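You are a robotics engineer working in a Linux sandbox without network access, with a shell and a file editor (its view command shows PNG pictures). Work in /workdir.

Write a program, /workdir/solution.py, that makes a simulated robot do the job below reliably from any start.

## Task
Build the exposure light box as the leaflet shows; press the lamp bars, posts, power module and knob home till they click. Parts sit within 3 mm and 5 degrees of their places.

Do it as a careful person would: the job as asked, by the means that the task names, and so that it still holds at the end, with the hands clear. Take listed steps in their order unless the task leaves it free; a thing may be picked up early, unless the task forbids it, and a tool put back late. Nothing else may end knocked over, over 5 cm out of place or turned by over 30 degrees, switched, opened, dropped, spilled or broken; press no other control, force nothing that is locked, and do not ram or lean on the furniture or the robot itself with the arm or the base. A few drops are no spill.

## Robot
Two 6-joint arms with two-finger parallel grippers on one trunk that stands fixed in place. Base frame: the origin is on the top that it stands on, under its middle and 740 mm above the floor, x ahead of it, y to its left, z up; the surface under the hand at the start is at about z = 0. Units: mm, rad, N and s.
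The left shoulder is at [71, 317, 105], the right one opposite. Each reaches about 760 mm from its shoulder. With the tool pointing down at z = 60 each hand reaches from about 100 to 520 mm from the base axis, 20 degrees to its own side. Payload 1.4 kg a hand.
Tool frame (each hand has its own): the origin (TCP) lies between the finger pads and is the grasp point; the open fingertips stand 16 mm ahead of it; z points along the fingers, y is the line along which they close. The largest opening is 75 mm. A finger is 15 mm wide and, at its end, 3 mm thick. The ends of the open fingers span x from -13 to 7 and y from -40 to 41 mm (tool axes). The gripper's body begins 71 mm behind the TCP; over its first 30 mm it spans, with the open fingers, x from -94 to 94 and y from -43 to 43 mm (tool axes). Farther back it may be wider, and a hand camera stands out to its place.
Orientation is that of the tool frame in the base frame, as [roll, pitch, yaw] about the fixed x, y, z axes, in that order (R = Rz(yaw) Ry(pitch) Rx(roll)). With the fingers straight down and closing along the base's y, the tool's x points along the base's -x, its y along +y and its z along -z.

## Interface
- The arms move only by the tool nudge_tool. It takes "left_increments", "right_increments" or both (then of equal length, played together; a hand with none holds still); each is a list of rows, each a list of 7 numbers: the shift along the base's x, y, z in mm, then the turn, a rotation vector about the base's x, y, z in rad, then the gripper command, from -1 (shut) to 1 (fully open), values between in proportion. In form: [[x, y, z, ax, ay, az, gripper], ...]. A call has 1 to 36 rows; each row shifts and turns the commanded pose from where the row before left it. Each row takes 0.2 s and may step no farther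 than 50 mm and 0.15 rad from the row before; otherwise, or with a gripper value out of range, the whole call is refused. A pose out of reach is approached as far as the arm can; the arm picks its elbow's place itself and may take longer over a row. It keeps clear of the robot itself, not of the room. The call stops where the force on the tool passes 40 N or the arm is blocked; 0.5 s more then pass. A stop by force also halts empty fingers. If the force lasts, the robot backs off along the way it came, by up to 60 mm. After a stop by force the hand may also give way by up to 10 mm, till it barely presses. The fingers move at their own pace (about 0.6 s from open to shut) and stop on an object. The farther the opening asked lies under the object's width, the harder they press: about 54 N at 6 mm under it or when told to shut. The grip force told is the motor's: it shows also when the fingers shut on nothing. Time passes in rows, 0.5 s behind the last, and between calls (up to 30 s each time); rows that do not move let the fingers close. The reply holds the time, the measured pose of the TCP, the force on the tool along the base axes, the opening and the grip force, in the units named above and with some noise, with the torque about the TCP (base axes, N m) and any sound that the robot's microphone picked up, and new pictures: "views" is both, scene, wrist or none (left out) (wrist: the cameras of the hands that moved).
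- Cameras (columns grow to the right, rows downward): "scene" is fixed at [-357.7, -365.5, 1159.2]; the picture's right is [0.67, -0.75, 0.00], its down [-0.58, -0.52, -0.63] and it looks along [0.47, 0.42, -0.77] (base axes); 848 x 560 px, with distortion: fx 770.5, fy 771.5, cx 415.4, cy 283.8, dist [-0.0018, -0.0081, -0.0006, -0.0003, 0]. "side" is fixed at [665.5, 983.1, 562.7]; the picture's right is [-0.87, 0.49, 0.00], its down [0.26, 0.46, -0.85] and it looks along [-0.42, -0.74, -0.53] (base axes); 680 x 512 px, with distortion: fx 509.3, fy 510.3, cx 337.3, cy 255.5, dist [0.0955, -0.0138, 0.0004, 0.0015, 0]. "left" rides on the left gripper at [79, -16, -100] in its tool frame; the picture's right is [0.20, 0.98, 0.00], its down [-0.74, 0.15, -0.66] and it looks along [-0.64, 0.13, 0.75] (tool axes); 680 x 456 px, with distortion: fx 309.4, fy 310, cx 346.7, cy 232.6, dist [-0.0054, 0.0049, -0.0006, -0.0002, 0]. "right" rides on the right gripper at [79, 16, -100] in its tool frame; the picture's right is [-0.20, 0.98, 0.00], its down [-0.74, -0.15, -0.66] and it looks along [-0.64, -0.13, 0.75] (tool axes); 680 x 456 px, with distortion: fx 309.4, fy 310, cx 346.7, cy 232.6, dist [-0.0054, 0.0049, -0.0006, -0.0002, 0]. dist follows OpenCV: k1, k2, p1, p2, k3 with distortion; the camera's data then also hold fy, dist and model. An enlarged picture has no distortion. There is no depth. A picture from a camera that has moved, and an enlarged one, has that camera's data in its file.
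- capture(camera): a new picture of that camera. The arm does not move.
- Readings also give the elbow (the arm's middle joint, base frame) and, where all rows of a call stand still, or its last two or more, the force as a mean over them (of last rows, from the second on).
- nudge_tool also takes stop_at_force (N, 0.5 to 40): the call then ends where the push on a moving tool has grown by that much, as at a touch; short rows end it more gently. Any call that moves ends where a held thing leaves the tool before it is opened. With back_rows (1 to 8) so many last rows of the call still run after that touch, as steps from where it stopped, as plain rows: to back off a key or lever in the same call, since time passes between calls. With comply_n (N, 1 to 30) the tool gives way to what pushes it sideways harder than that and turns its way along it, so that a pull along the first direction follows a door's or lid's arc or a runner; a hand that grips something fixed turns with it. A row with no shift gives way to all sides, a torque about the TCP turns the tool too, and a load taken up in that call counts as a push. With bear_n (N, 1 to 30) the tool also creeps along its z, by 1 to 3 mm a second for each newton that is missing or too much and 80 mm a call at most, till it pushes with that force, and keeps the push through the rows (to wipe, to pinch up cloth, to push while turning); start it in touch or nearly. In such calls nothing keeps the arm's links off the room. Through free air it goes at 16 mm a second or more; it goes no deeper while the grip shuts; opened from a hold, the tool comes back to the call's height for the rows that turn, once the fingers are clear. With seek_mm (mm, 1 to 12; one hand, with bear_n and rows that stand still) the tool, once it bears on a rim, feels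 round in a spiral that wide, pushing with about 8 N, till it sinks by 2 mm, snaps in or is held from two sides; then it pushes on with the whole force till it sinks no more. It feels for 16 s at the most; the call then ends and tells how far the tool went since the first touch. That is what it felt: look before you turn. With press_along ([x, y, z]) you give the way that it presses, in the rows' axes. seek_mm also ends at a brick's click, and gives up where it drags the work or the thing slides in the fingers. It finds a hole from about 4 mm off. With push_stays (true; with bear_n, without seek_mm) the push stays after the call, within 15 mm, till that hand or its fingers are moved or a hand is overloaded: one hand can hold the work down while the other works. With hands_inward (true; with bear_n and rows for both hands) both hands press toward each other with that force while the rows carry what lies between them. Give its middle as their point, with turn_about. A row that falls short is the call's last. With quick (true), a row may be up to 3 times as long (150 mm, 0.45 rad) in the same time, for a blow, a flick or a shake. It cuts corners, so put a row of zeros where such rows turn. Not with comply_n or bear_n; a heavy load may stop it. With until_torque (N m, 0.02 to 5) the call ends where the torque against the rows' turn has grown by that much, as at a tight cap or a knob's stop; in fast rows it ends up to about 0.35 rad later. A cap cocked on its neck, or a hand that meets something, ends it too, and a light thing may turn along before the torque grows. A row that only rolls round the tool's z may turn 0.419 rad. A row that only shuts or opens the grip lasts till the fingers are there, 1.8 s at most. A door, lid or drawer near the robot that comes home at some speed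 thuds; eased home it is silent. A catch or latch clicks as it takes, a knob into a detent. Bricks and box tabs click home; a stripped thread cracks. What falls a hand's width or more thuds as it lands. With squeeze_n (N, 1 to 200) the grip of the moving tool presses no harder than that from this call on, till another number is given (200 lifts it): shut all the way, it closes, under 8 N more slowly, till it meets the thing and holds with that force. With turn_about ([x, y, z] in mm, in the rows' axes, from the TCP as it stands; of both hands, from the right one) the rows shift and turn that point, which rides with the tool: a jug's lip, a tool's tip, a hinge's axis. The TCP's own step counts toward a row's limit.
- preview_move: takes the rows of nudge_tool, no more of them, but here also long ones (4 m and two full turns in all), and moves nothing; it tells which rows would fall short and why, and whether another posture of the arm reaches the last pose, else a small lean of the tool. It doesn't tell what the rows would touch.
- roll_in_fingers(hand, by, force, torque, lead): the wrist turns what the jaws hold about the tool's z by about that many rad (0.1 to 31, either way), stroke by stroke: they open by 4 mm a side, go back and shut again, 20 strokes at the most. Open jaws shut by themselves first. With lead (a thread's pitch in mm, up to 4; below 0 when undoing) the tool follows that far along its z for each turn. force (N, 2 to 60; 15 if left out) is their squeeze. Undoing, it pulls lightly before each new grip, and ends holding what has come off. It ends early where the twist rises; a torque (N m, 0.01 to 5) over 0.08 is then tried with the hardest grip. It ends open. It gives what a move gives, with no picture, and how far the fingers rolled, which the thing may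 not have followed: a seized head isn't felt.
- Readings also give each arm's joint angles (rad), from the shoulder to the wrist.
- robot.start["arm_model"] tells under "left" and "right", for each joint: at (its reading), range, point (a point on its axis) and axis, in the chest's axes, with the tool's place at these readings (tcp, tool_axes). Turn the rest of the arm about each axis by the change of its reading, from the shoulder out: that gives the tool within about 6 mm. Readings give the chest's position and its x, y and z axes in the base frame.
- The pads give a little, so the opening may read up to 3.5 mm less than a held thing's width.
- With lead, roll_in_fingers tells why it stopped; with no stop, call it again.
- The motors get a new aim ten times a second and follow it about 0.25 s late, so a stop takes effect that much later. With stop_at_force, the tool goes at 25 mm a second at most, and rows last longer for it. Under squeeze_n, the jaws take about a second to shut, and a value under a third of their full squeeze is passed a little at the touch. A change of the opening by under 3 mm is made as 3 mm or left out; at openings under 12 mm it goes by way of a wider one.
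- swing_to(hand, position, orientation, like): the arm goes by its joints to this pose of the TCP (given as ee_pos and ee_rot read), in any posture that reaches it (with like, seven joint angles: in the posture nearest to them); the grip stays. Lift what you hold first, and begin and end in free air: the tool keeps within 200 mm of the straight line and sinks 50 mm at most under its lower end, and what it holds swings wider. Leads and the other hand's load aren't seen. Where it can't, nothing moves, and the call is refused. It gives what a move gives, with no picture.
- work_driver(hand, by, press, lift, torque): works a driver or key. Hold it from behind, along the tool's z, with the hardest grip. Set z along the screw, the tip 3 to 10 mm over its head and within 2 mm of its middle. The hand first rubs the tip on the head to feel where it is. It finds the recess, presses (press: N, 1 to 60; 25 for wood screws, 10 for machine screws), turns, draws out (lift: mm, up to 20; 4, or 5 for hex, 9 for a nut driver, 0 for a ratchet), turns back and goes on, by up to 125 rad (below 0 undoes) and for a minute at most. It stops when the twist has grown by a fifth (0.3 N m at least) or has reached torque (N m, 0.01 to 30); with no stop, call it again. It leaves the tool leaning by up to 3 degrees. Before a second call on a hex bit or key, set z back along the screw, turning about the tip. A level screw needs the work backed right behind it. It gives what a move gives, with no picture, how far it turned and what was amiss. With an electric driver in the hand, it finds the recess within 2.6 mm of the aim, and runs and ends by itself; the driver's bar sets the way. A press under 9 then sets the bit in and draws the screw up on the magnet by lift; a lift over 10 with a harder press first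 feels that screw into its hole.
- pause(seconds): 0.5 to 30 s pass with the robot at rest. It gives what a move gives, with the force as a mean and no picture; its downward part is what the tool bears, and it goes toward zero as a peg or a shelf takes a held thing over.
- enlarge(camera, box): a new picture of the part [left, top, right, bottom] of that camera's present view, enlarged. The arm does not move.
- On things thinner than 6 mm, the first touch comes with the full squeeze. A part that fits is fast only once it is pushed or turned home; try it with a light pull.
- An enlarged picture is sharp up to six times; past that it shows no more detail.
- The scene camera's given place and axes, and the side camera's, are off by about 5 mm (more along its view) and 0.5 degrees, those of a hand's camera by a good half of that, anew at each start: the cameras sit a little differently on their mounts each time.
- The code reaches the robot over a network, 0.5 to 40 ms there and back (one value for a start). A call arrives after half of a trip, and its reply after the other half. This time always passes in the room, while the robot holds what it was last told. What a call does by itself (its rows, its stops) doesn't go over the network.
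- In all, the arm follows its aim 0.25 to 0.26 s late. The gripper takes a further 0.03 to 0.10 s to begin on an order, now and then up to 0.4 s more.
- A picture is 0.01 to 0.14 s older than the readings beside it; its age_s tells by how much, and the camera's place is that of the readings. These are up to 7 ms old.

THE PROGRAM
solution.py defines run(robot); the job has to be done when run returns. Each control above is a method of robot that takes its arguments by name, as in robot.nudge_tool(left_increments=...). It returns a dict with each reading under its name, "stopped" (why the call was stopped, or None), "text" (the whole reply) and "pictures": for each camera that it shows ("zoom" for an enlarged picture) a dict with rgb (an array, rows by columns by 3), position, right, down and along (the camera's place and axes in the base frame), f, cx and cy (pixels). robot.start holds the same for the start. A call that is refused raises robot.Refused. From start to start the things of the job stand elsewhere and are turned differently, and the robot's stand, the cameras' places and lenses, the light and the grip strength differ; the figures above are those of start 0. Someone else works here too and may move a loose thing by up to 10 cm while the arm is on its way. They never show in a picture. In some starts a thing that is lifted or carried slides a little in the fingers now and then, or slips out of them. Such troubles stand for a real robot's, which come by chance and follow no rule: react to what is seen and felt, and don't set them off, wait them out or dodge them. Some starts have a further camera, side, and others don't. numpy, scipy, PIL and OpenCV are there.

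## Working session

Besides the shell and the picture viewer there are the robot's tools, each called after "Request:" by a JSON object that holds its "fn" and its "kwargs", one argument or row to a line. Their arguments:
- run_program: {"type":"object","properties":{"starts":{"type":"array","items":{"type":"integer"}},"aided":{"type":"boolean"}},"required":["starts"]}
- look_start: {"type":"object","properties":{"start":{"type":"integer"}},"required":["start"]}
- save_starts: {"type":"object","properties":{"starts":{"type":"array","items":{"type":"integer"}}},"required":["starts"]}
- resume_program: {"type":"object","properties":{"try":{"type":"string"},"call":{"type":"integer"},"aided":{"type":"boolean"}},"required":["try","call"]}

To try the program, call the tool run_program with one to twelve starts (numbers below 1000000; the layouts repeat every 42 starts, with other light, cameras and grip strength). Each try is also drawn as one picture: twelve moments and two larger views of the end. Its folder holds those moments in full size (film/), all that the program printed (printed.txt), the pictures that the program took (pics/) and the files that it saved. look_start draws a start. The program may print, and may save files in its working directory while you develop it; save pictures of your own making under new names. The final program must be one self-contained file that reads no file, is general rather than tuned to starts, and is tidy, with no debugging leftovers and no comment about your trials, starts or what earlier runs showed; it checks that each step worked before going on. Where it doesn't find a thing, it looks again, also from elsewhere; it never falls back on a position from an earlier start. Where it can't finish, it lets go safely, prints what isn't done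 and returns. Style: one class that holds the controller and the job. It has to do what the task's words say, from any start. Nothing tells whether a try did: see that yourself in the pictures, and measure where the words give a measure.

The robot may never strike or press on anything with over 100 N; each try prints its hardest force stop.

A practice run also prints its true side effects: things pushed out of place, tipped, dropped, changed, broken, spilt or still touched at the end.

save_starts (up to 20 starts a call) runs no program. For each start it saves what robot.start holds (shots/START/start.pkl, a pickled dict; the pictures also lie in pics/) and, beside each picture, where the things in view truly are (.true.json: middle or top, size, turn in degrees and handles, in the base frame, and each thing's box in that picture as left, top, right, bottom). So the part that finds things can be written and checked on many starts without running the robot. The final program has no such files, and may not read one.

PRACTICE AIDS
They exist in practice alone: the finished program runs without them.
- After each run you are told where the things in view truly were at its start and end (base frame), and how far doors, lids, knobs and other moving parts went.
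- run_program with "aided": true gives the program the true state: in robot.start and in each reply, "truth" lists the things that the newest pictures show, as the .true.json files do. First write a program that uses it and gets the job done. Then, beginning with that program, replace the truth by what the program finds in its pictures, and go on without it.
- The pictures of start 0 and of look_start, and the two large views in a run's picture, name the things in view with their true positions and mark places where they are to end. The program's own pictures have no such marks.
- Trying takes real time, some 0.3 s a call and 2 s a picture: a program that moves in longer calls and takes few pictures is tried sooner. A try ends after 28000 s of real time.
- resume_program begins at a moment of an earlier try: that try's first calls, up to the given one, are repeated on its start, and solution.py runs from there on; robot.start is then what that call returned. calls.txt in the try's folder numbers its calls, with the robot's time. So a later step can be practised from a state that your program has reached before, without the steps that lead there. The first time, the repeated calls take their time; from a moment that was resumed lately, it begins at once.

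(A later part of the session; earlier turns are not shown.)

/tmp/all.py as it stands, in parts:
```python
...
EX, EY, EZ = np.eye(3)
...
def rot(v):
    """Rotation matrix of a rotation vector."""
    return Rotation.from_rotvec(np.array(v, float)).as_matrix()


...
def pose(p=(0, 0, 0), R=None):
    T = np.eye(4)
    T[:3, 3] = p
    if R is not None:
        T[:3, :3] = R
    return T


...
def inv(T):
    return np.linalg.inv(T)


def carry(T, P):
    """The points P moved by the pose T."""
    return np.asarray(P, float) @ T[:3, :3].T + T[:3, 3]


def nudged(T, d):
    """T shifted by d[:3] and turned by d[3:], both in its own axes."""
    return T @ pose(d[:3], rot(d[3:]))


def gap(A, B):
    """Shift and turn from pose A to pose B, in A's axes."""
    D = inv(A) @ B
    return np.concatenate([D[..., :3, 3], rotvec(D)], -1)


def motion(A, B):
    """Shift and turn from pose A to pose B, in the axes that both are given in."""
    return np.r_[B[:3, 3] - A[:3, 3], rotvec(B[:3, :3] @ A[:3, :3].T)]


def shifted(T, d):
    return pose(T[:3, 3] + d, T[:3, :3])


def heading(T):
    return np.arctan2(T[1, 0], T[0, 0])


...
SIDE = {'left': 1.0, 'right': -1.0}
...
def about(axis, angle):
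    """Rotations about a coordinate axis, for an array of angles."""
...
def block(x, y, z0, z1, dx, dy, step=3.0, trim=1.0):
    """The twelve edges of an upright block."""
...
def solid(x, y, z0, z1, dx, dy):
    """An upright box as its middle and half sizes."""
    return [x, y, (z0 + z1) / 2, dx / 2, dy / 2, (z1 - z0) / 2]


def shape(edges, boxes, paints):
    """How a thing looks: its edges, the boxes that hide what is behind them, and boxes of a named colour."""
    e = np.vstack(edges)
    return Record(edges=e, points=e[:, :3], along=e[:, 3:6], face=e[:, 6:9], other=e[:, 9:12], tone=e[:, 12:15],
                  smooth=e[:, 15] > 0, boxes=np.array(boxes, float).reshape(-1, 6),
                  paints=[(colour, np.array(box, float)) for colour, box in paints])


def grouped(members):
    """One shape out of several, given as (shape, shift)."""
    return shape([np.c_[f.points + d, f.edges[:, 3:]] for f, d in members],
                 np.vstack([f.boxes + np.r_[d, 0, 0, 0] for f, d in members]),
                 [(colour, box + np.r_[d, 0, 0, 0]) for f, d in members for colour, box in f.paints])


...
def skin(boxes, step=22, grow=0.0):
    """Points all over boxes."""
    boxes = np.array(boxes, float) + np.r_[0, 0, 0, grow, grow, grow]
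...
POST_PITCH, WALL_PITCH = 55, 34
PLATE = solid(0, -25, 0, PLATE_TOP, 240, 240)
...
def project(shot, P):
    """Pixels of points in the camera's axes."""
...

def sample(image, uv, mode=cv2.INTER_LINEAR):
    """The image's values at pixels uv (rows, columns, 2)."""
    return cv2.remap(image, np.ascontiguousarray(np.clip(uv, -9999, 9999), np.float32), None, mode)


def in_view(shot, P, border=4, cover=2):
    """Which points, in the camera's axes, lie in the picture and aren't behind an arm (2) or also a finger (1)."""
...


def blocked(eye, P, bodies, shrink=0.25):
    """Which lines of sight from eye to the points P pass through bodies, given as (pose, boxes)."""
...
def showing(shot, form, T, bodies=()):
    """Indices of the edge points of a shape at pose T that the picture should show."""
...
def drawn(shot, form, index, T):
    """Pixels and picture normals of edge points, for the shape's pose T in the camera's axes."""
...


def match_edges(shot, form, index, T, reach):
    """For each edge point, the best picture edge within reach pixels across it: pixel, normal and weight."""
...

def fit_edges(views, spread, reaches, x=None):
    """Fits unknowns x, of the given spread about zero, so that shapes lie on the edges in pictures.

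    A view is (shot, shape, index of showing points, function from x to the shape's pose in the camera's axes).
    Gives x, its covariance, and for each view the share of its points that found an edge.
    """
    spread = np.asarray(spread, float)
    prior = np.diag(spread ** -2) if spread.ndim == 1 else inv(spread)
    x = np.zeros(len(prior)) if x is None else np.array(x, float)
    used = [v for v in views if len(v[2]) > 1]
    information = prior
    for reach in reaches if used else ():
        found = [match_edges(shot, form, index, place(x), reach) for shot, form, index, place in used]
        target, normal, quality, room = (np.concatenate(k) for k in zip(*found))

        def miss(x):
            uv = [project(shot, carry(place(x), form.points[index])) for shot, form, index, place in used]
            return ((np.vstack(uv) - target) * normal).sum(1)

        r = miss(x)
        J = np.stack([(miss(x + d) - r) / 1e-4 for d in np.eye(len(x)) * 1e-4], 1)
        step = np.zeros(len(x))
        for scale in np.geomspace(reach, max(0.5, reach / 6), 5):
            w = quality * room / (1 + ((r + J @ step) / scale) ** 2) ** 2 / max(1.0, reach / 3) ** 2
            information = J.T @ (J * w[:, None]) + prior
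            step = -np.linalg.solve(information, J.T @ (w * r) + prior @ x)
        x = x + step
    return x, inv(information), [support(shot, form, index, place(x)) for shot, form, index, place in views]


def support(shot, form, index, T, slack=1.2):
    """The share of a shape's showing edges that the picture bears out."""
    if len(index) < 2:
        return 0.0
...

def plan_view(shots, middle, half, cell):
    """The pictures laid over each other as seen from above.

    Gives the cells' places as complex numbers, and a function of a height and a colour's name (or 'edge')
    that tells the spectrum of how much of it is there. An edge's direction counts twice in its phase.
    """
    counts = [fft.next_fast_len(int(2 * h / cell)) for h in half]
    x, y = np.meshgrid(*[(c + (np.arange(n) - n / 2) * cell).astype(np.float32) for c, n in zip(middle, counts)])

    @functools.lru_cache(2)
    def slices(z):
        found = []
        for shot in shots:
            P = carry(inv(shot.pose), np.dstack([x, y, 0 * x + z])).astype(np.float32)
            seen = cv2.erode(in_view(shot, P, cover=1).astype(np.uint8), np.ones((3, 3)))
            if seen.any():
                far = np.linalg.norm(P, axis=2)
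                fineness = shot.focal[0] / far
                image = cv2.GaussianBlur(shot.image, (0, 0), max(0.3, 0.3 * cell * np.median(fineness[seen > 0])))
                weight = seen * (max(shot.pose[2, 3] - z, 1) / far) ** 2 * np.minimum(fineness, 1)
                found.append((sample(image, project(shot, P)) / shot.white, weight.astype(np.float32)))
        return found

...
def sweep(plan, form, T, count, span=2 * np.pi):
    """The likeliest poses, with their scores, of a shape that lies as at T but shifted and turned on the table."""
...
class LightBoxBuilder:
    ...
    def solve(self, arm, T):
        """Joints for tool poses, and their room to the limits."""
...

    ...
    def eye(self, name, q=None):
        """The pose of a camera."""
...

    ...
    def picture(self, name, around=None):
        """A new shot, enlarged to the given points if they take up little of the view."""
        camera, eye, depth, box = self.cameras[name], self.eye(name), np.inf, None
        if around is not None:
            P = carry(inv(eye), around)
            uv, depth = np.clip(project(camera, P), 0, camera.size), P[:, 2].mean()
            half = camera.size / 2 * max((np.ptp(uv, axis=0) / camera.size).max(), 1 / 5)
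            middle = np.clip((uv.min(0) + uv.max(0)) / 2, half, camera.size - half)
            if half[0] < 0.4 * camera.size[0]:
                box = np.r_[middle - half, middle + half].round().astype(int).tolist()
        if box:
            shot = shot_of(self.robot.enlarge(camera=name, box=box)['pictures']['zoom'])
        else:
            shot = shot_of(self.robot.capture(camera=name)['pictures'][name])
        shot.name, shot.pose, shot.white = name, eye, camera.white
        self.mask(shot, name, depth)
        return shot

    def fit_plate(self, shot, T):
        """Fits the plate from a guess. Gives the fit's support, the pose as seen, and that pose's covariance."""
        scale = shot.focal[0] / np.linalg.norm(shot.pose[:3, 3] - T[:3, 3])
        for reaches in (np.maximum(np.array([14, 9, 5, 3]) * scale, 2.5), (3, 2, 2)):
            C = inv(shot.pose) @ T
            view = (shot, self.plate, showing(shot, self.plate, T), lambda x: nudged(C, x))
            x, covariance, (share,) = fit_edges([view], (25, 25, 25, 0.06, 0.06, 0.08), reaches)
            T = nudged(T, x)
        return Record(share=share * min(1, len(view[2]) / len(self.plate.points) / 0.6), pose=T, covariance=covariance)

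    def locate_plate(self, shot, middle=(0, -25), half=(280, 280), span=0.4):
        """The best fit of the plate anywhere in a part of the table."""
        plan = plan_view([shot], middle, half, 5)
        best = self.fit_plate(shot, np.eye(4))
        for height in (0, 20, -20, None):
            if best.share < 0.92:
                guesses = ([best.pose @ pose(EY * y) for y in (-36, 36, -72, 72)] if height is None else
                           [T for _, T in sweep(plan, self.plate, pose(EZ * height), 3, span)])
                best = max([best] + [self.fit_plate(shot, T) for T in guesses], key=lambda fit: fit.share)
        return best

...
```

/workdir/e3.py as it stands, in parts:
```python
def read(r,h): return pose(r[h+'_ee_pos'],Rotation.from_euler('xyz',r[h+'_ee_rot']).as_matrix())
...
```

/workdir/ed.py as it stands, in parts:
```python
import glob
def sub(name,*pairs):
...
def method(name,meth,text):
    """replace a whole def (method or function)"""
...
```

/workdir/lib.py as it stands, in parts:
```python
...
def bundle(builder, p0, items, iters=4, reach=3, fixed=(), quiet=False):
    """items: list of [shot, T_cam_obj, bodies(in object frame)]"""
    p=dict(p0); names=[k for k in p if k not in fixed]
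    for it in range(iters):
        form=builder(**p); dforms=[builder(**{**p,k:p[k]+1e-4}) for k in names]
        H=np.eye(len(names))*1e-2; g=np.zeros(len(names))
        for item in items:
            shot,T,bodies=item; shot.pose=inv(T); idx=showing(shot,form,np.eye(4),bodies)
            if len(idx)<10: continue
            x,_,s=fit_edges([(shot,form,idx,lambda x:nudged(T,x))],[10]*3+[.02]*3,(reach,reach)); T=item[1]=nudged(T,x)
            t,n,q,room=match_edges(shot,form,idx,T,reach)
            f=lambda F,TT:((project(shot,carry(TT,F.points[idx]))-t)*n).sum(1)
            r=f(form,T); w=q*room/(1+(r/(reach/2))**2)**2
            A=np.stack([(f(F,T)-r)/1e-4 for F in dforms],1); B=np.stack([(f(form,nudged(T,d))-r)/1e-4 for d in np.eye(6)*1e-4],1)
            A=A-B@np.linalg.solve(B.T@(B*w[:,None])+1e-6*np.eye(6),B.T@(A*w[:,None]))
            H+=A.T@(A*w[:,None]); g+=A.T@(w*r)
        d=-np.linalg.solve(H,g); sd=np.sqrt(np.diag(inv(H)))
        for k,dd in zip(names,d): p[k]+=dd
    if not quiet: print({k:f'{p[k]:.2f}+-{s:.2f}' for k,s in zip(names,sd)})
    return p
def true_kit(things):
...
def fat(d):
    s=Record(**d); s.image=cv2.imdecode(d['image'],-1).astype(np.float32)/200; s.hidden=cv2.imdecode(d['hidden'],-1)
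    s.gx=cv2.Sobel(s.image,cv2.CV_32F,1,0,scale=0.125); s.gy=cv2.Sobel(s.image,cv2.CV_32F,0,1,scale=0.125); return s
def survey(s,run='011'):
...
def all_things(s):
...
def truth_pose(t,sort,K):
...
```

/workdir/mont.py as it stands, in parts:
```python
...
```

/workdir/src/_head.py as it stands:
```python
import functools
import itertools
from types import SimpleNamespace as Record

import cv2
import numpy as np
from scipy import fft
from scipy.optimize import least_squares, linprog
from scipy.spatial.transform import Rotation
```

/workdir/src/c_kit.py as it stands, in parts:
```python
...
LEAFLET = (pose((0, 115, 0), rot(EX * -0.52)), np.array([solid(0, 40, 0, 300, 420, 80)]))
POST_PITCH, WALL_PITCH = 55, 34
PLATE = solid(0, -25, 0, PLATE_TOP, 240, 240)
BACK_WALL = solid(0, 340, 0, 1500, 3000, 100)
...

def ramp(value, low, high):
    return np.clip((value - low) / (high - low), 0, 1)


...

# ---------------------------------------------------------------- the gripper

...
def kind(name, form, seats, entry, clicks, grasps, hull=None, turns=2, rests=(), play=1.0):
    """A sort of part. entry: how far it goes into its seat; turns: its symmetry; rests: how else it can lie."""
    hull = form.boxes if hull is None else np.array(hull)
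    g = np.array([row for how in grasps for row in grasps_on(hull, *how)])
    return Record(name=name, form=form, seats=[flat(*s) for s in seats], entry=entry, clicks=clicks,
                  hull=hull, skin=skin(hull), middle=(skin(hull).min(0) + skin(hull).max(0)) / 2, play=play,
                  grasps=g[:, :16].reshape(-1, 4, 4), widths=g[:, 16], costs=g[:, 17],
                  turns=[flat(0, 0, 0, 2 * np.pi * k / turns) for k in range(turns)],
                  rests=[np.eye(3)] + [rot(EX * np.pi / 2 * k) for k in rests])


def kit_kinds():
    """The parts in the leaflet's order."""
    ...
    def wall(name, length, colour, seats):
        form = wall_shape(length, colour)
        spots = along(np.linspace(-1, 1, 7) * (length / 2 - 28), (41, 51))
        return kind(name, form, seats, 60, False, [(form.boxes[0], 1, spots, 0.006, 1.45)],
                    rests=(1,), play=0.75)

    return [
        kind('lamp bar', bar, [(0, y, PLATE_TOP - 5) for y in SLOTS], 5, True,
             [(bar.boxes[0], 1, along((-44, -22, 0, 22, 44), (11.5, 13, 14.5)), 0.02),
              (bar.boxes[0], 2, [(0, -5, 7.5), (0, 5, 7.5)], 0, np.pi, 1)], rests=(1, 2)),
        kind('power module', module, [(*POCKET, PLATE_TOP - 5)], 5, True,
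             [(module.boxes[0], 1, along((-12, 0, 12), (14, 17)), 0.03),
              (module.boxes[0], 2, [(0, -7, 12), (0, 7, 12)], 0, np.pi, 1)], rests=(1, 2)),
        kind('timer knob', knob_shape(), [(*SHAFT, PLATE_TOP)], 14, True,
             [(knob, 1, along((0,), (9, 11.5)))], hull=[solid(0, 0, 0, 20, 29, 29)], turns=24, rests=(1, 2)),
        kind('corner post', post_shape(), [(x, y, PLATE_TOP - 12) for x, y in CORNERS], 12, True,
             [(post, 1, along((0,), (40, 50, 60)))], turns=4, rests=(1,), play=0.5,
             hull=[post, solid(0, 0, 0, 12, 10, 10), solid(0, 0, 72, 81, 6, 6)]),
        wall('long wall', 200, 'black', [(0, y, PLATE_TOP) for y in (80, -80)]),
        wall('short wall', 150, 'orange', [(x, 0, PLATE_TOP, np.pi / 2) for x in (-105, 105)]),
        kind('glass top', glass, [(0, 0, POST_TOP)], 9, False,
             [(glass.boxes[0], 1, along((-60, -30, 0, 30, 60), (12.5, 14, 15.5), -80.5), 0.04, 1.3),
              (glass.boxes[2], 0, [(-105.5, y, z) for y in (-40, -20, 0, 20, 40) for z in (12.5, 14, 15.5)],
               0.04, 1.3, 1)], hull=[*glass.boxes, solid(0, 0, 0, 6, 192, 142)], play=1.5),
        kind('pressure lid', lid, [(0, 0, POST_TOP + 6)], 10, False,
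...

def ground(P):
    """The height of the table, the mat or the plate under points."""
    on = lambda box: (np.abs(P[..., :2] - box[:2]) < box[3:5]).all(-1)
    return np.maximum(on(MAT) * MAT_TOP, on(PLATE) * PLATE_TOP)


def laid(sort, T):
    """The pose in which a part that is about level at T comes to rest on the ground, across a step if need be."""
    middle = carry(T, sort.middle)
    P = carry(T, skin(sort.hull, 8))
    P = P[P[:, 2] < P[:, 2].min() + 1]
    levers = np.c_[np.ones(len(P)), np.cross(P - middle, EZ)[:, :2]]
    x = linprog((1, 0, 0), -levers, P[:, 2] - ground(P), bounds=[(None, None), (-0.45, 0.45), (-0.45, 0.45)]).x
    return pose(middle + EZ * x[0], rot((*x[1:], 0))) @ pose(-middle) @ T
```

View /workdir/m1.png

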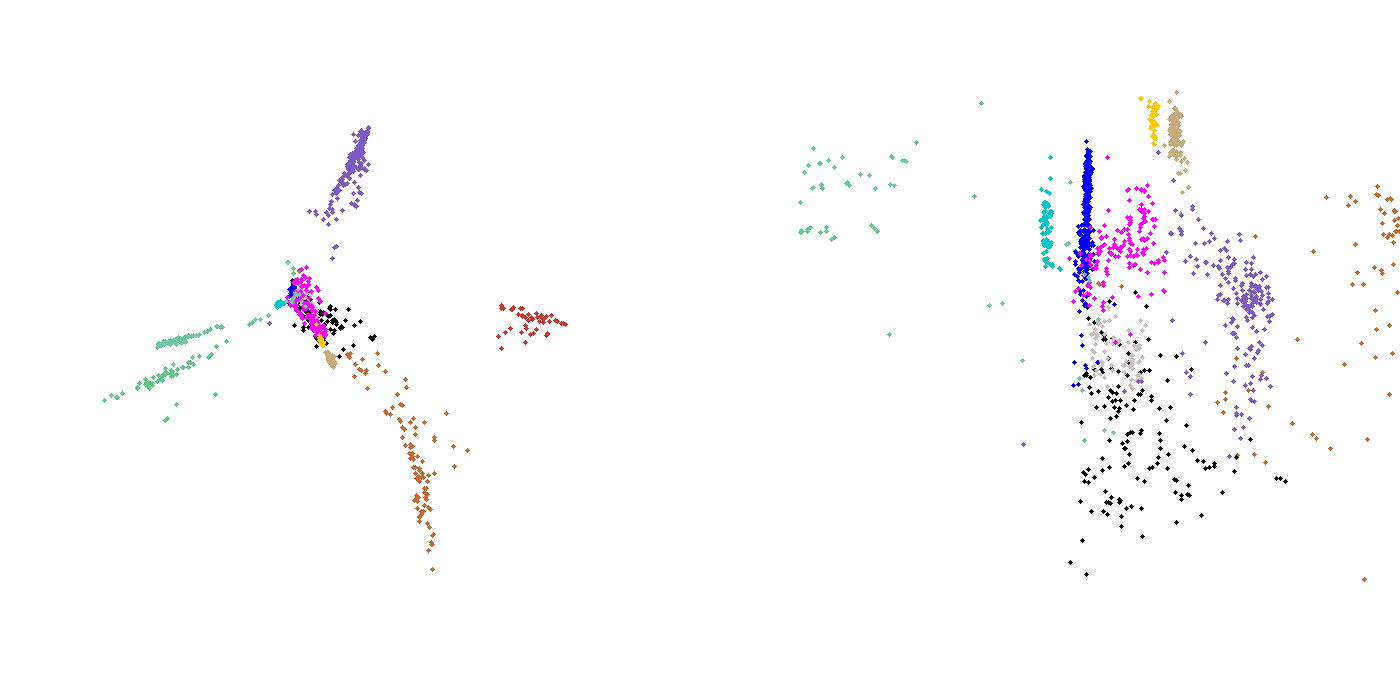

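```bash
cd /workdir && python3 - <<'E'
from ed import *
s=open('src/c_kit.py').read()
i=s.index('def ramp('); j=s.index('# ---------------------------------------------------------------- the gripper')
s=s[:i]+'''# A colour is a list of soft bounds (weights, none at, full at) on the logarithms of green, red/green and blue/green.
COLOURS = {
    'white': [((1, 0, 0), -0.65, -0.35), ((0, 1, -1), 0.4, 0.2), ((0, 1, 1), -0.4, -0.2), ((0, 1, 1), 0.4, 0.2)],
    'purple': [((0, 0, 1), 0.15, 0.35), ((0, 1, 0), 0, 0.12)],
    'green': [((0, 1, 0), -0.18, -0.3), ((0, 0.44, -1), -0.045, 0.015)],
    'red': [((0, 1, 1), 0.35, 0.65), ((0, 0, 1), 0.2, 0.05)],
    'orange': [((0, 1, 0), 0.2, 0.33), ((0, 0.6, 1), 0.05, -0.1)],
    'wood': [((0, 0, 1), -0.2, -0.26), ((0, 1, 0), 0.3, 0.22), ((0, 1, 0), 0.03, 0.1)],
    'black': [((1, 0, 0), -0.9, -1.2), ((0, 1, 0), -0.17, -0.08), ((0, 1, 0), 0.38, 0.25), ((0, 0, 1), 0.25, 0.14)],
    'grey': [((1, 0, 0), -1.5, -1.2), ((1, 0, 0), -0.1, -0.25), ((0, 1, 1), -0.1, -0.04), ((0, 1, 1), 0.22, 0.12),
             ((0, 0, 1), -0.05, 0.01)],
    'metal': [((1, 0, 0), -1.9, -1.4), ((1, 0, 0), -0.1, -0.35), ((0, 1, 0), -0.1, -0.05), ((0, 1, -1), 0.45, 0.3),
              ((0, 1, 1), 0.4, 0.2)],
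}


def colour_share(name, rgb):
    """How much colours, with the plate's white at 1, look like the named one (0 to 1)."""
    tone = np.log(np.maximum(rgb, 0) + 0.03) @ np.float32([[0, 1, 0], [1, -1, -1], [0, 0, 1]])
    return np.prod([np.clip((tone @ np.float32(w) - none) / (full - none), 0, 1) for w, none, full in COLOURS[name]], 0)


'''+s[j:]
open('src/c_kit.py','w').write(s)
sub('e_search',"def plan_view(shots, middle, half, cell):","def plan_view(shots, middle, half, cell, relief=True):",
'"""The pictures laid over each other as seen from above.','"""The pictures laid over each other as seen from above; with relief, heights count from the ground.',
"    @functools.lru_cache(2)\n","    base = ground(np.dstack([x, y])) * relief\n\n    @functools.lru_cache(2)\n","0 * x + z]","base + z]",
"for c, n in zip(middle, counts)])\n\n    base","for c, n in zip(middle, counts)])\n    base")
sub('n_look',"plan_view([shot], middle, half, 5)","plan_view([shot], middle, half, 5, relief=False)")
E
cat > t24.py <<'E'
from lib import *
import sys,time
kinds={k.name:k for k in kit_kinds()}
def sym_gap(k,A,B):
    d=np.linalg.norm(carry(A,k.middle)[:2]-carry(B,k.middle)[:2]); a=min(np.linalg.norm(gap(A@t,B)[3:]) for t in k.turns); return d,np.degrees(a)
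for s in map(int,sys.argv[1:]):
    S,sh=survey(s); th=all_things(s); K=inv(true_kit(th))
    parts=[(kinds[t['name']],truth_pose(t,kinds[t['name']],K)) for t in th]
    plan=plan_view(sh,(0,-130),(720,380),4)
    for k in kinds.values():
        t=time.time()
        c=sweep(plan,k.form,pose(EZ*2*(len(k.seats)>1 and k.name!='lamp bar')),40,2*np.pi/len(k.turns))
        out=[]
        for k2,T in parts:
            if k2 is k:
                g=[sym_gap(k,T,B) for _,B in c]; i=int(np.argmin([d+a for d,a in g])); out.append(f'#{i}:{c[i][0]:.2f} {g[i][0]:.0f}mm {g[i][1]:.0f}d')
        print(s,k.name,out,np.array([v for v,_ in c[:7]]),round(time.time()-t,1))
E
python3 t24.py 0 11 23
```

```text
0 lamp bar ['#2:1.35 3mm 1d', '#1:1.35 3mm 2d', '#0:1.38 2mm 2d', '#3:0.99 1mm 9d'] [1.38 1.35 1.35 0.99 0.59 0.59 0.59] 1.1
0 power module ['#0:1.22 7mm 0d'] [1.22 0.37 0.35 0.35 0.35 0.35 0.35] 0.7
0 timer knob ['#0:1.67 1mm 1d'] [1.67 0.41 0.41 0.39 0.38 0.36 0.36] 0.6
0 corner post ['#32:0.57 17mm 11d', '#18:0.60 18mm 11d', '#2:0.73 5mm 34d', '#0:0.81 6mm 34d'] [0.81 0.77 0.73 0.72 0.7  0.67 0.66] 1.2
0 long wall ['#2:1.18 2mm 2d', '#0:1.26 2mm 2d'] [1.26 1.24 1.18 1.18 0.98 0.95 0.92] 1.1
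0 short wall ['#0:1.60 4mm 0d', '#1:1.53 4mm 0d'] [1.6  1.53 0.96 0.87 0.86 0.84 0.81] 0.1
0 glass top ['#0:1.47 3mm 1d'] [1.47 0.76 0.69 0.69 0.67 0.66 0.65] 1.0
0 pressure lid ['#0:1.51 1mm 2d'] [1.51 0.71 0.7  0.69 0.67 0.66 0.66] 1.0
11 lamp bar ['#1:1.37 3mm 2d', '#3:0.99 6mm 6d', '#0:1.41 3mm 2d', '#2:1.26 4mm 3d'] [1.41 1.37 1.26 0.99 0.58 0.58 0.58] 0.9
11 power module ['#0:0.97 10mm 4d'] [0.97 0.31 0.31 0.3  0.3  0.3  0.3 ] 0.5
11 timer knob ['#0:1.59 2mm 0d'] [1.59 0.43 0.39 0.39 0.33 0.33 0.32] 0.6
11 corner post ['#12:0.66 9mm 34d', '#23:0.61 7mm 11d', '#3:0.71 3mm 11d', '#1:0.74 6mm 34d'] [0.81 0.74 0.72 0.71 0.71 0.7  0.69] 1.1
11 long wall ['#2:1.19 2mm 2d', '#0:1.29 2mm 2d'] [1.29 1.21 1.19 0.96 0.85 0.83 0.83] 1.1
11 short wall ['#1:1.36 2mm 0d', '#0:1.49 3mm 0d'] [1.49 1.36 1.01 0.83 0.81 0.81 0.79] 0.1
11 glass top ['#0:1.24 2mm 1d'] [1.24 0.61 0.52 0.5  0.5  0.45 0.45] 1.2
11 pressure lid ['#0:1.51 2mm 1d'] [1.51 0.65 0.61 0.59 0.57 0.55 0.55] 1.1
23 lamp bar ['#2:1.05 4mm 7d', '#3:0.97 2mm 4d', '#0:1.34 2mm 2d', '#1:1.33 2mm 2d'] [1.34 1.33 1.05 0.97 0.62 0.61 0.61] 1.0
23 power module ['#0:0.97 3mm 6d'] [0.97 0.51 0.46 0.46 0.4  0.37 0.36] 0.6
23 timer knob ['#0:1.69 3mm 4d'] [1.69 0.5  0.48 0.47 0.46 0.43 0.42] 0.6
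23 corner post ['#17:0.67 17mm 11d', '#15:0.68 12mm 11d', '#10:0.69 13mm 11d', '#4:0.75 7mm 11d'] [0.85 0.77 0.76 0.75 0.75 0.74 0.73] 0.9
23 long wall ['#1:1.13 2mm 2d', '#0:1.26 11mm 2d'] [1.26 1.13 1.1  1.   1.   1.   0.97] 1.1
23 short wall ['#1:1.64 6mm 0d', '#0:1.67 2mm 0d'] [1.67 1.64 0.89 0.83 0.83 0.82 0.81] 0.1
23 glass top ['#0:1.38 4mm 1d'] [1.38 0.71 0.68 0.68 0.65 0.59 0.58] 1.1
23 pressure lid ['#0:1.48 1mm 1d'] [1.48 0.75 0.74 0.73 0.72 0.72 0.71] 1.2
```

```bash
cd /workdir && python3 - <<'E'
from ed import *
method('d_vision','fit_edges','''
def fit_edges(views, spread, reaches, x=None):
    """Fits unknowns x, of the given spread about zero, so that shapes lie on the edges in pictures.

    A view is (shot, shape, function from x to the shape's pose, bodies that may hide it).
    Edges are looked for within each of the reaches (mm) in turn. Gives x and its covariance.
    """
    spread = np.asarray(spread, float)
    information = prior = np.diag(spread ** -2) if spread.ndim == 1 else inv(spread)
    x = np.zeros(len(prior)) if x is None else np.array(x, float)
    for reach in reaches:
        rows = []
        for shot, form, place, bodies in views:
            back, T = inv(shot.pose), place(x)
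            index = showing(shot, form, T, bodies)
            if len(index) > 1:
                pixels = max(2.0, reach * fineness(shot, carry(T, form.points[index]).mean(0)))
                target, normal, quality, room = match_edges(shot, form, index, back @ T, pixels)
                near = np.array([back @ place(x + d) for d in np.eye(len(x) + 1, len(x)) * 1e-4])
                P = form.points[index] @ np.swapaxes(near[:, :3, :3], 1, 2) + near[:, None, :3, 3]
                miss = ((project(shot, P) - target) * normal).sum(2).T
                rows.append(np.c_[miss, quality * room, np.full(len(index), pixels)])
        if rows:
            *moved, r, weight, pixels = np.vstack(rows).T
            J, step = (moved - r).T / 1e-4, np.zeros(len(x))
            for narrowing in np.geomspace(1, 6, 5):
                scale = np.maximum(pixels / narrowing, 0.5)
                w = weight / (1 + ((r + J @ step) / scale) ** 2) ** 2 / np.maximum(1.0, pixels / 3) ** 2
                information = J.T @ (J * w[:, None]) + prior
                step = -np.linalg.solve(information, J.T @ (w * r) + prior @ x)
            x = x + step
    return x, inv(information)
''')
method('d_vision','support','''
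def support(shot, form, T, bodies=()):
    """How much of a shape's edges shows, the share that the picture bears out, and the share of its right colour."""
    index, C = showing(shot, form, T, bodies), inv(shot.pose) @ T
    if len(index) < 2:
        return 0.0, 0.0, 0.0
    slack = max(1.2, 0.4 * fineness(shot, T[:3, 3]))
    target, _, quality, room = match_edges(shot, form, index, C, slack + 0.5)
    off = np.linalg.norm(target - drawn(shot, form, index, C)[0], axis=1)
    share = (np.minimum(quality * 4, 1) / (1 + (off / slack) ** 4) * room).sum() / (room.sum() + 1)
    right = [[0.5]]
    for colour, box in form.paints:
        P = skin([box * (1, 1, 1, 0.8, 0.6, 0.6)], box[3:].max() / 5)
        P = P[in_view(shot, carry(C, P), cover=1) & ~blocked(shot.pose[:3, 3], carry(T, P), bodies)]
        if len(P):
            right.append(colour_share(colour, sample(shot.image, project(shot, carry(C, P))[None])[0] / shot.white))
    return room.sum(), share, np.concatenate(right).mean()


def examine(form, T, shots, bodies, spread=(8, 8, 2, 0.04, 0.04, 0.15), reaches=(8, 5, 3, 2, 1, 1)):
    """Fits a shape from a guess in the shots that show it best, each of which may be aimed a little off.

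    spread is the doubt about the guess, in kit axes. Gives the pose and how well the shots bear it out.
    """
    middle = carry(T, form.points.mean(0))
    worth = [len(showing(shot, form, T, bodies)) * min(fineness(shot, middle), 2.5) for shot in shots]
    shots = [shots[i] for i in np.argsort(worth)[::-1][:4] if worth[i] > 0]
    at = lambda x: turned(T, x[:6], middle)
    place = lambda x, k: shifted(at(x), shots[k].pose[:3, :2] @ x[6 + 2 * k:8 + 2 * k])
    views = [(shot, form, functools.partial(place, k=k), bodies) for k, shot in enumerate(shots)]
    x, covariance = fit_edges(views, np.r_[spread, np.repeat([shot.doubt for shot in shots], 2)], reaches)
    amount, share, colour = np.reshape([support(s, form, where(x), bodies) for s, _, where, _ in views], (-1, 3)).T
    share, colour = (float(amount @ v / (amount.sum() + 1)) for v in (share, colour))
    return Record(pose=at(x), share=share, colour=colour, amount=amount.sum(), doubt=np.sqrt(np.diag(covariance))[:6],
                  evidence=amount.sum() * (share - 0.4) * colour)
''')
sub('d_vision',"def sample(",'''def fineness(shot, point):
    """Pixels per mm at a point."""
    return shot.focal[0] / np.linalg.norm(point - shot.pose[:3, 3], axis=-1)


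def sample(''')
sub('e_search',"""                fineness = shot.focal[0] / far
""","""                fine = shot.focal[0] / far
""","np.median(fineness[seen > 0])","np.median(fine[seen > 0])","np.minimum(fineness, 1)","np.minimum(fine, 1)")
sub('a_geom',"def heading(",'''def turned(T, d, pivot):
    """T shifted by d[:3] and turned by d[3:] about a pivot, all in the axes that T is given in."""
    R = rot(d[3:])
    return pose(pivot + d[:3] - R @ pivot, R) @ T


def heading(''',"    return Rotation.from_rotvec(np.array(v, float)).as_matrix()","    return cv2.Rodrigues(np.array(v, float))[0]")
sub('c_kit',"    return pose(middle + EZ * x[0], rot((*x[1:], 0))) @ pose(-middle) @ T","    return turned(T, np.r_[0, 0, x, 0], middle)",
"rests=[np.eye(3)] + [rot(EX * np.pi / 2 * k) for k in rests])","rests=[pose(-EZ * (skin(hull) @ R[2]).min(), R) for R in about(0, np.array((0, *rests)) * np.pi / 2)])",
"rests=(1,), play=0.75","rests=(1,), play=0.75",
"0, np.pi, 1)], rests=(1, 2)),\n        kind('power","0, np.pi, 1)], rests=(1, 2, 3)),\n        kind('power",
"0, np.pi, 1)], rests=(1, 2)),\n        kind('timer","0, np.pi, 1)], rests=(1, 2, 3)),\n        kind('timer",
"turns=24, rests=(1, 2)","turns=24, rests=(1, 2, 3)","turns=4, rests=(1,)","turns=4, rests=(1, 3)",
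"def ground(P):",'''def kit_racks(kinds):
    """The racks that posts and walls come in: each one's shape when filled, its own boxes, and what stands where."""
    post, long_wall, short_wall = kinds[3:6]
    strip, combs = [(0, 0, 0, 14, 24, 194)], [(x, 0, 0, 18, 14, 130) for x in (-50, 50)]
    racks = []
    for blocks, sorts, pitch in ((strip, [post] * 4, 55), (combs, [short_wall] * 2 + [long_wall] * 2, 34)):
        members = [(sort, np.array([0, (k - 1.5) * pitch, 2])) for k, sort in enumerate(sorts)]
        bare = shape(sum((block(*b) for b in blocks), []), [solid(*b) for b in blocks], [])
        racks.append((grouped([(bare, np.zeros(3))] + [(sort.form, at) for sort, at in members]), bare.boxes, members))
    return racks


def ground(P):''',"POST_PITCH, WALL_PITCH = 55, 34\n","")
method('n_look','fit_plate','''
    def fit_plate(self, shot, T):
        """Fits the plate from a guess. Gives the fit's support, the pose as seen, and that pose's covariance."""
        for reaches in ((14, 9, 5, 3), (2, 0, 0)):
            view = (shot, self.plate, functools.partial(nudged, T), [])
            x, covariance = fit_edges([view], (25, 25, 25, 0.06, 0.06, 0.08), reaches)
            T = nudged(T, x)
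        whole = min(1, len(showing(shot, self.plate, T)) / len(self.plate.points) / 0.6)
        return Record(share=support(shot, self.plate, T)[1] * whole, pose=T, covariance=covariance)
''')
sub('n_look',"shot.name, shot.pose, shot.white = name, eye, camera.white","shot.name, shot.pose, shot.white, shot.doubt = name, eye, camera.white, 0.6 if name in SIDE else 1.5")
sub('lib.py',"    s.gx=cv2.Sobel","    s.doubt=0.6 if s.name in SIDE else 1.5\n    s.gx=cv2.Sobel")
E
cat >> lib.py <<'E'
def sym_gap(k,A,B):
    d=carry(B,k.middle)-carry(A,k.middle); a=min((motion(A@t,B)[3:] for t in k.turns),key=np.linalg.norm); return np.r_[d,np.degrees(a)].round(1)
E
cat > t24.py <<'E'
from lib import *
import sys,time
kl=kit_kinds(); kinds={k.name:k for k in kl}; racks=kit_racks(kl)
for s in map(int,sys.argv[1:]):
    S,sh=survey(s); th=all_things(s); K=inv(true_kit(th))
    parts=[(kinds[t['name']],truth_pose(t,kinds[t['name']],K)) for t in th]
    plan=plan_view(sh,(0,-130),(720,380),4)
    bodies=[(np.eye(4),np.array([PLATE]))]
    def show(k,f,sc,T=None):
        T=f.pose if T is None else T
        g=min((sym_gap(k,A,T) for k2,A in parts if k2 is k),key=np.linalg.norm)
        print(f'  {k.name[:10]:10} sw{sc:.2f} sh{f.share:.2f} col{f.colour:.2f} n{f.amount:.0f} ev{f.evidence:.0f}',g)
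    for form,boxes,members in racks:
        t=time.time()
        for sc,T in sweep(plan,form,np.eye(4),3):
            f=examine(form,shifted(T,EZ*ground(T[:3,3])),sh,bodies,spread=(8,8,2,.01,.01,.1)); show(members[0][0],f,sc,f.pose@pose(members[0][1]))
        print(time.time()-t)
    for k in kl[:3]+kl[6:]:
        t=time.time()
        c=sorted((g for T in k.rests for g in sweep(plan,k.form,T,len(k.seats)+1,np.pi)),key=lambda g:-g[0])
        F=[(examine(k.form,laid(k,T),sh,bodies),sc) for sc,T in c if sc>0.5]
        for f,sc in sorted(F,key=lambda f:-f[0].evidence)[:3 if len(k.seats)==1 else 17]: show(k,f,sc)
        print(time.time()-t)
E
python3 t24.py 2 14
```

```text
  corner pos sw0.86 sh0.19 col0.66 n1645 ev-232 [-604.   -18.8    0.2    0.    -0.1    0.3]
  corner pos sw0.81 sh0.18 col0.68 n1456 ev-216 [-796.1  -18.4   -1.4    0.1    0.     0.3]
  corner pos sw0.80 sh0.58 col0.89 n1708 ev273 [-6.8  0.4  1.5 -0.3  0.9 -0.1]
3.2936439514160156
  short wall sw1.10 sh0.84 col0.96 n1520 ev643 [ 0.2 -0.8  0.   0.2  0.3  0.4]
  short wall sw1.00 sh0.66 col0.98 n1459 ev374 [-15.   -1.5  -0.7   0.2  -0.1   0.4]
  short wall sw0.74 sh0.63 col0.49 n1755 ev199 [-0.3 -0.8 -0.3  0.1  0.1  0.4]
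1.9487857818603516
  lamp bar   sw1.38 sh0.76 col0.87 n401 ev124 [ 0.2  0.3  0.8  1.9 -0.1  0.3]
  lamp bar   sw1.55 sh0.86 col0.87 n310 ev123 [  -0.     0.2    0.9 -178.2    0.6   -0.1]
  lamp bar   sw1.53 sh0.83 col0.90 n304 ev119 [   0.    -0.4    0.8 -178.9    0.5   -0.1]
  lamp bar   sw1.37 sh0.74 col0.90 n388 ev119 [ 0.1 -0.4  0.8  1.2 -0.1  0.4]
  lamp bar   sw1.15 sh0.72 col0.70 n402 ev89 [   1.    -0.3    0.3   27.3 -174.6  -17.6]
  lamp bar   sw1.07 sh0.71 col0.69 n402 ev85 [  0.6  -0.4   0.5 -13.5  88.1   8.7]
  lamp bar   sw1.03 sh0.65 col0.70 n489 ev85 [ 1.  -0.4  0.4  0.1  2.4  0.4]
  lamp bar   sw1.41 sh0.71 col0.87 n305 ev84 [  0.2  -0.2   0.1 -88.7   0.2   0.1]
  lamp bar   sw1.42 sh0.65 col0.87 n379 ev81 [-0.3 -0.7  0.9 92.1 -0.4  0.4]
  lamp bar   sw1.41 sh0.72 col0.84 n296 ev80 [  0.2   0.1   0.2 -87.    0.2   0.2]
  lamp bar   sw1.44 sh0.63 col0.84 n361 ev70 [ 0.  -0.   0.4 93.  -0.4  0.3]
  lamp bar   sw1.03 sh0.58 col0.69 n498 ev63 [  0.3  -0.4   0.8  14.1 -88.9  -8.8]
  lamp bar   sw1.18 sh0.61 col0.56 n337 ev40 [  1.8   0.7  -0.5 -20.5  84.8   0. ]
  lamp bar   sw1.08 sh0.59 col0.55 n337 ev36 [ 1.4  0.5 -0.6  1.  -3.8  0. ]
  lamp bar   sw1.06 sh0.52 col0.57 n410 ev27 [  1.8   0.7  -0.5  21.9 -90.1  -0.1]
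  lamp bar   sw1.13 sh0.51 col0.55 n417 ev24 [  1.3   0.5  -0.5 -41.5 171.2   0.1]
  lamp bar   sw0.77 sh0.60 col0.01 n516 ev1 [-433.3   69.9    1.9 -124.3 -123.8    6.8]
2.294109344482422
  power modu sw0.84 sh0.69 col0.59 n555 ev94 [ 1.6 -3.3 -1.3  0.5 -1.1  0.7]
  power modu sw0.83 sh0.63 col0.62 n553 ev77 [-5.9  8.8  0.6  0.9 -0.9  0.7]
  power modu sw1.22 sh0.73 col0.56 n269 ev50 [  0.2  -1.3   0.8 -91.7 153.3  -0.3]
2.9850986003875732
  timer knob sw1.77 sh0.93 col0.99 n119 ev63 [ 1.1 -0.5  0.1  1.   1.1  6.6]
  timer knob sw1.61 sh0.62 col0.99 n140 ev30 [ -0.3  -0.8  -0.  156.1 -88.3   0. ]
  timer knob sw1.27 sh0.40 col0.95 n85 ev-0 [-5.3 -6.3  4.7 86.6 25.2 -5.4]
1.6621577739715576
  glass top  sw1.53 sh0.85 col0.88 n1326 ev528 [-0.  -0.4  0.3 -0.  -0.   0.4]
  glass top  sw0.80 sh0.55 col0.46 n1177 ev78 [-32.2   0.8  -1.5   0.3  -0.    0.3]
1.6243994235992432
  pressure l sw1.36 sh0.88 col0.77 n802 ev296 [-0.1 -0.5  0.5  0.   0.   0.3]
  pressure l sw0.78 sh0.41 col0.26 n626 ev2 [-552.7 -189.3   -2.    -0.2    1.3    0.7]
1.4839379787445068
  corner pos sw0.84 sh0.12 col0.58 n1691 ev-281 [-777.3  -24.5   -0.9    0.     0.3   -2.2]
  corner pos sw0.79 sh0.11 col0.60 n1573 ev-277 [-638.9  -26.2   -0.9    0.2    0.1    0.3]
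  corner pos sw0.77 sh0.12 col0.51 n1729 ev-244 [-566.1   21.4   -0.4   -0.1    0.2   -3.7]
3.909437417984009
  short wall sw1.00 sh0.75 col0.88 n1739 ev542 [-0.4 -0.4 -1.1  0.2 -0.2 -0.5]
  short wall sw0.63 sh0.38 col0.53 n1965 ev-18 [-0.7  2.3 -0.1  0.4 -0.1 -0.5]
  short wall sw0.61 sh0.53 col0.52 n1738 ev113 [-0.5 -0.8 -0.5 -0.3 -0.1 -0.5]
2.7169296741485596
  lamp bar   sw1.23 sh0.72 col0.97 n433 ev135 [ 1.9 -0.8  1.5 -0.   0.1 -0. ]
  lamp bar   sw1.30 sh0.77 col0.96 n370 ev131 [  2.3  -1.3   1.6 -76.3 -46.8  -0.1]
  lamp bar   sw1.46 sh0.84 col0.90 n324 ev129 [   3.9   -0.3    0.9 -123.4 -128.8   -0.1]
  lamp bar   sw1.37 sh0.77 col0.97 n356 ev128 [  2.   -0.8   1.5 153.4  93.9  -0.1]
  lamp bar   sw1.31 sh0.75 col0.90 n405 ev128 [ 3.9 -0.2  0.9  1.2  1.1 -0.5]
  lamp bar   sw1.37 sh0.80 col0.87 n358 ev127 [ 0.  -0.1  1.2  1.8 -0.  -0.4]
  lamp bar   sw1.55 sh0.93 col0.87 n268 ev125 [  -0.1   -0.1    1.1 -178.2   -0.8   -0. ]
  lamp bar   sw1.31 sh0.65 col0.98 n421 ev103 [ 0.9  0.2  1.  77.3 47.6  0.2]
  lamp bar   sw1.37 sh0.70 col0.90 n359 ev98 [  3.8  -0.2   0.8 -62.5 -65.3  -0.4]
  lamp bar   sw1.32 sh0.69 col0.89 n369 ev94 [ 2.9 -1.   0.8 61.9 64.7 -0.3]
  lamp bar   sw1.37 sh0.72 col0.88 n324 ev92 [ 0.6 -0.1  1.1  0.3 -0.2 -0.5]
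  lamp bar   sw1.40 sh0.80 col0.85 n268 ev91 [ -0.   -0.1   0.9 -86.9  -0.4  -0.6]
  lamp bar   sw1.54 sh0.80 col0.87 n244 ev85 [   0.2   -0.2    1.2 -179.8   -0.8   -0.2]
  lamp bar   sw1.45 sh0.72 col0.85 n307 ev83 [-0.1 -0.1  0.9 93.   0.1 -0.4]
  lamp bar   sw1.39 sh0.65 col0.88 n251 ev56 [  0.2  -0.3   1.7 -92.5  -0.8  -1. ]
  lamp bar   sw1.44 sh0.63 col0.88 n280 ev56 [ 0.2 -0.4  1.8 87.7 -0.2  0.1]
  lamp bar   sw0.76 sh0.69 col0.01 n388 ev1 [-434.   114.     1.5 -123.7 -124.8    6.4]
2.511768102645874
  power modu sw1.28 sh0.66 col1.00 n682 ev179 [ 6.2 -1.1  0.6  0.2  0.  -0.4]
  power modu sw1.61 sh0.84 col0.99 n331 ev143 [   0.4   -1.     0.6 -179.7   -0.8    0. ]
  power modu sw1.33 sh0.40 col0.99 n451 ev0 [  0.5   0.9  -1.3 -90.2  -0.4  -0.3]
2.659322738647461
  timer knob sw1.01 sh0.79 col0.98 n98 ev37 [  0.7  -0.3  -0.2  -0.2   1.1 168. ]
  timer knob sw1.01 sh0.63 col0.90 n103 ev21 [  2.3   0.    0.2   0.2   0.  -16.3]
  timer knob sw0.97 sh0.54 col0.97 n109 ev14 [  0.9   0.4   0.7 -41.9  -7.   82.2]
1.429978609085083
  glass top  sw1.40 sh0.85 col0.78 n1372 ev480 [ 0.1 -1.   0.1 -0.1  0.  -0.5]
  glass top  sw0.74 sh0.54 col0.49 n1364 ev92 [-32.2   2.9  -2.8   0.2   0.1  -0.4]
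1.7026119232177734
  pressure l sw1.39 sh0.84 col0.75 n638 ev210 [ 0.3 -0.9  0.7 -0.   0.  -0.4]
  pressure l sw0.70 sh0.29 col0.44 n789 ev-37 [-557.  -174.8    0.3   -1.5    4.     1.5]
1.605898141860962
```

```bash
cd /workdir && cat >> lib.py <<'E'
def crop_overlay(shot,form,T,bodies=(),size=480,pad=12,dots=True):
    C=inv(shot.pose)@T; uv=project(shot,carry(C,form.points)); c=(uv.min(0)+uv.max(0))/2; h=np.ptp(uv,axis=0).max()/2+pad
    h=min(h,340); k=size/(2*h)
    M=np.array([[k,0,-(c[0]-h)*k],[0,k,-(c[1]-h)*k]])
    src=np.clip((np.clip(shot.image[...,::-1],0,255)/255)**0.75*255,0,255).astype(np.uint8)
    im=cv2.warpAffine(src,M,(size,size),flags=cv2.INTER_CUBIC)
    idx=showing(shot,form,T,bodies)
    if len(idx)>1 and dots:
        p,n=drawn(shot,form,idx,C); sl=max(1.2,0.4*fineness(shot,T[:3,3])); t,_,q,_=match_edges(shot,form,idx,C,sl+.5)
        for a,tt,qq in zip(p,t,q):
            cv2.circle(im,tuple(int(round(v)) for v in (M@np.r_[a,1])*8),8,(0,255,0) if qq>0.12 and np.linalg.norm(a-tt)<sl else (0,0,255),-1,cv2.LINE_AA,3)
    return im
def grid(ims,cols,out='m1.png'):
    ims=list(ims); ims+=[ims[0]*0]*(-len(ims)%cols); cv2.imwrite('/workdir/'+out,np.vstack([np.hstack(ims[i:i+cols]) for i in range(0,len(ims),cols)]))
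E
cat > t25.py <<'E'
from lib import *
kl=kit_kinds(); racks=kit_racks(kl); form=racks[0][0]; ims=[]
for s in (14,28):
    S,sh=survey(s); T=pose((394.5,-94,9))
    f=examine(form,T,sh,[],spread=(3,3,2,.01,.01,.02),reaches=(2,2,1,1)); print(f)
    worth=[len(showing(shot, form, T)) * min(fineness(shot, T[:3,3]), 2.5) for shot in sh]
    for i in np.argsort(worth)[::-1][:3]: ims.append(crop_overlay(sh[i],form,f.pose,size=600,dots=i==np.argmax(worth)))
grid(ims,3)
E
python3 t25.py
```

```text
namespace(pose=array([[  1.  ,  -0.  ,   0.  , 396.03],
       [  0.  ,   1.  ,  -0.  , -95.03],
       [ -0.  ,   0.  ,   1.  ,   9.05],
       [  0.  ,   0.  ,   0.  ,   1.  ]]), share=0.780504774311864, colour=0.8681379188519587, amount=np.float64(1462.2190901821368), doubt=array([0.65, 0.6 , 0.66, 0.  , 0.  , 0.  ]), evidence=np.float64(483.0157428532321))
namespace(pose=array([[  1.  ,   0.  ,   0.  , 394.09],
       [ -0.  ,   1.  ,  -0.  , -94.03],
       [ -0.  ,   0.  ,   1.  ,   8.03],
       [  0.  ,   0.  ,   0.  ,   1.  ]]), share=0.7027018352142937, colour=0.8898108807111516, amount=np.float64(1457.0451601584643), doubt=array([0.52, 0.55, 0.66, 0.  , 0.  , 0.  ]), evidence=np.float64(392.45130602487774))
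```

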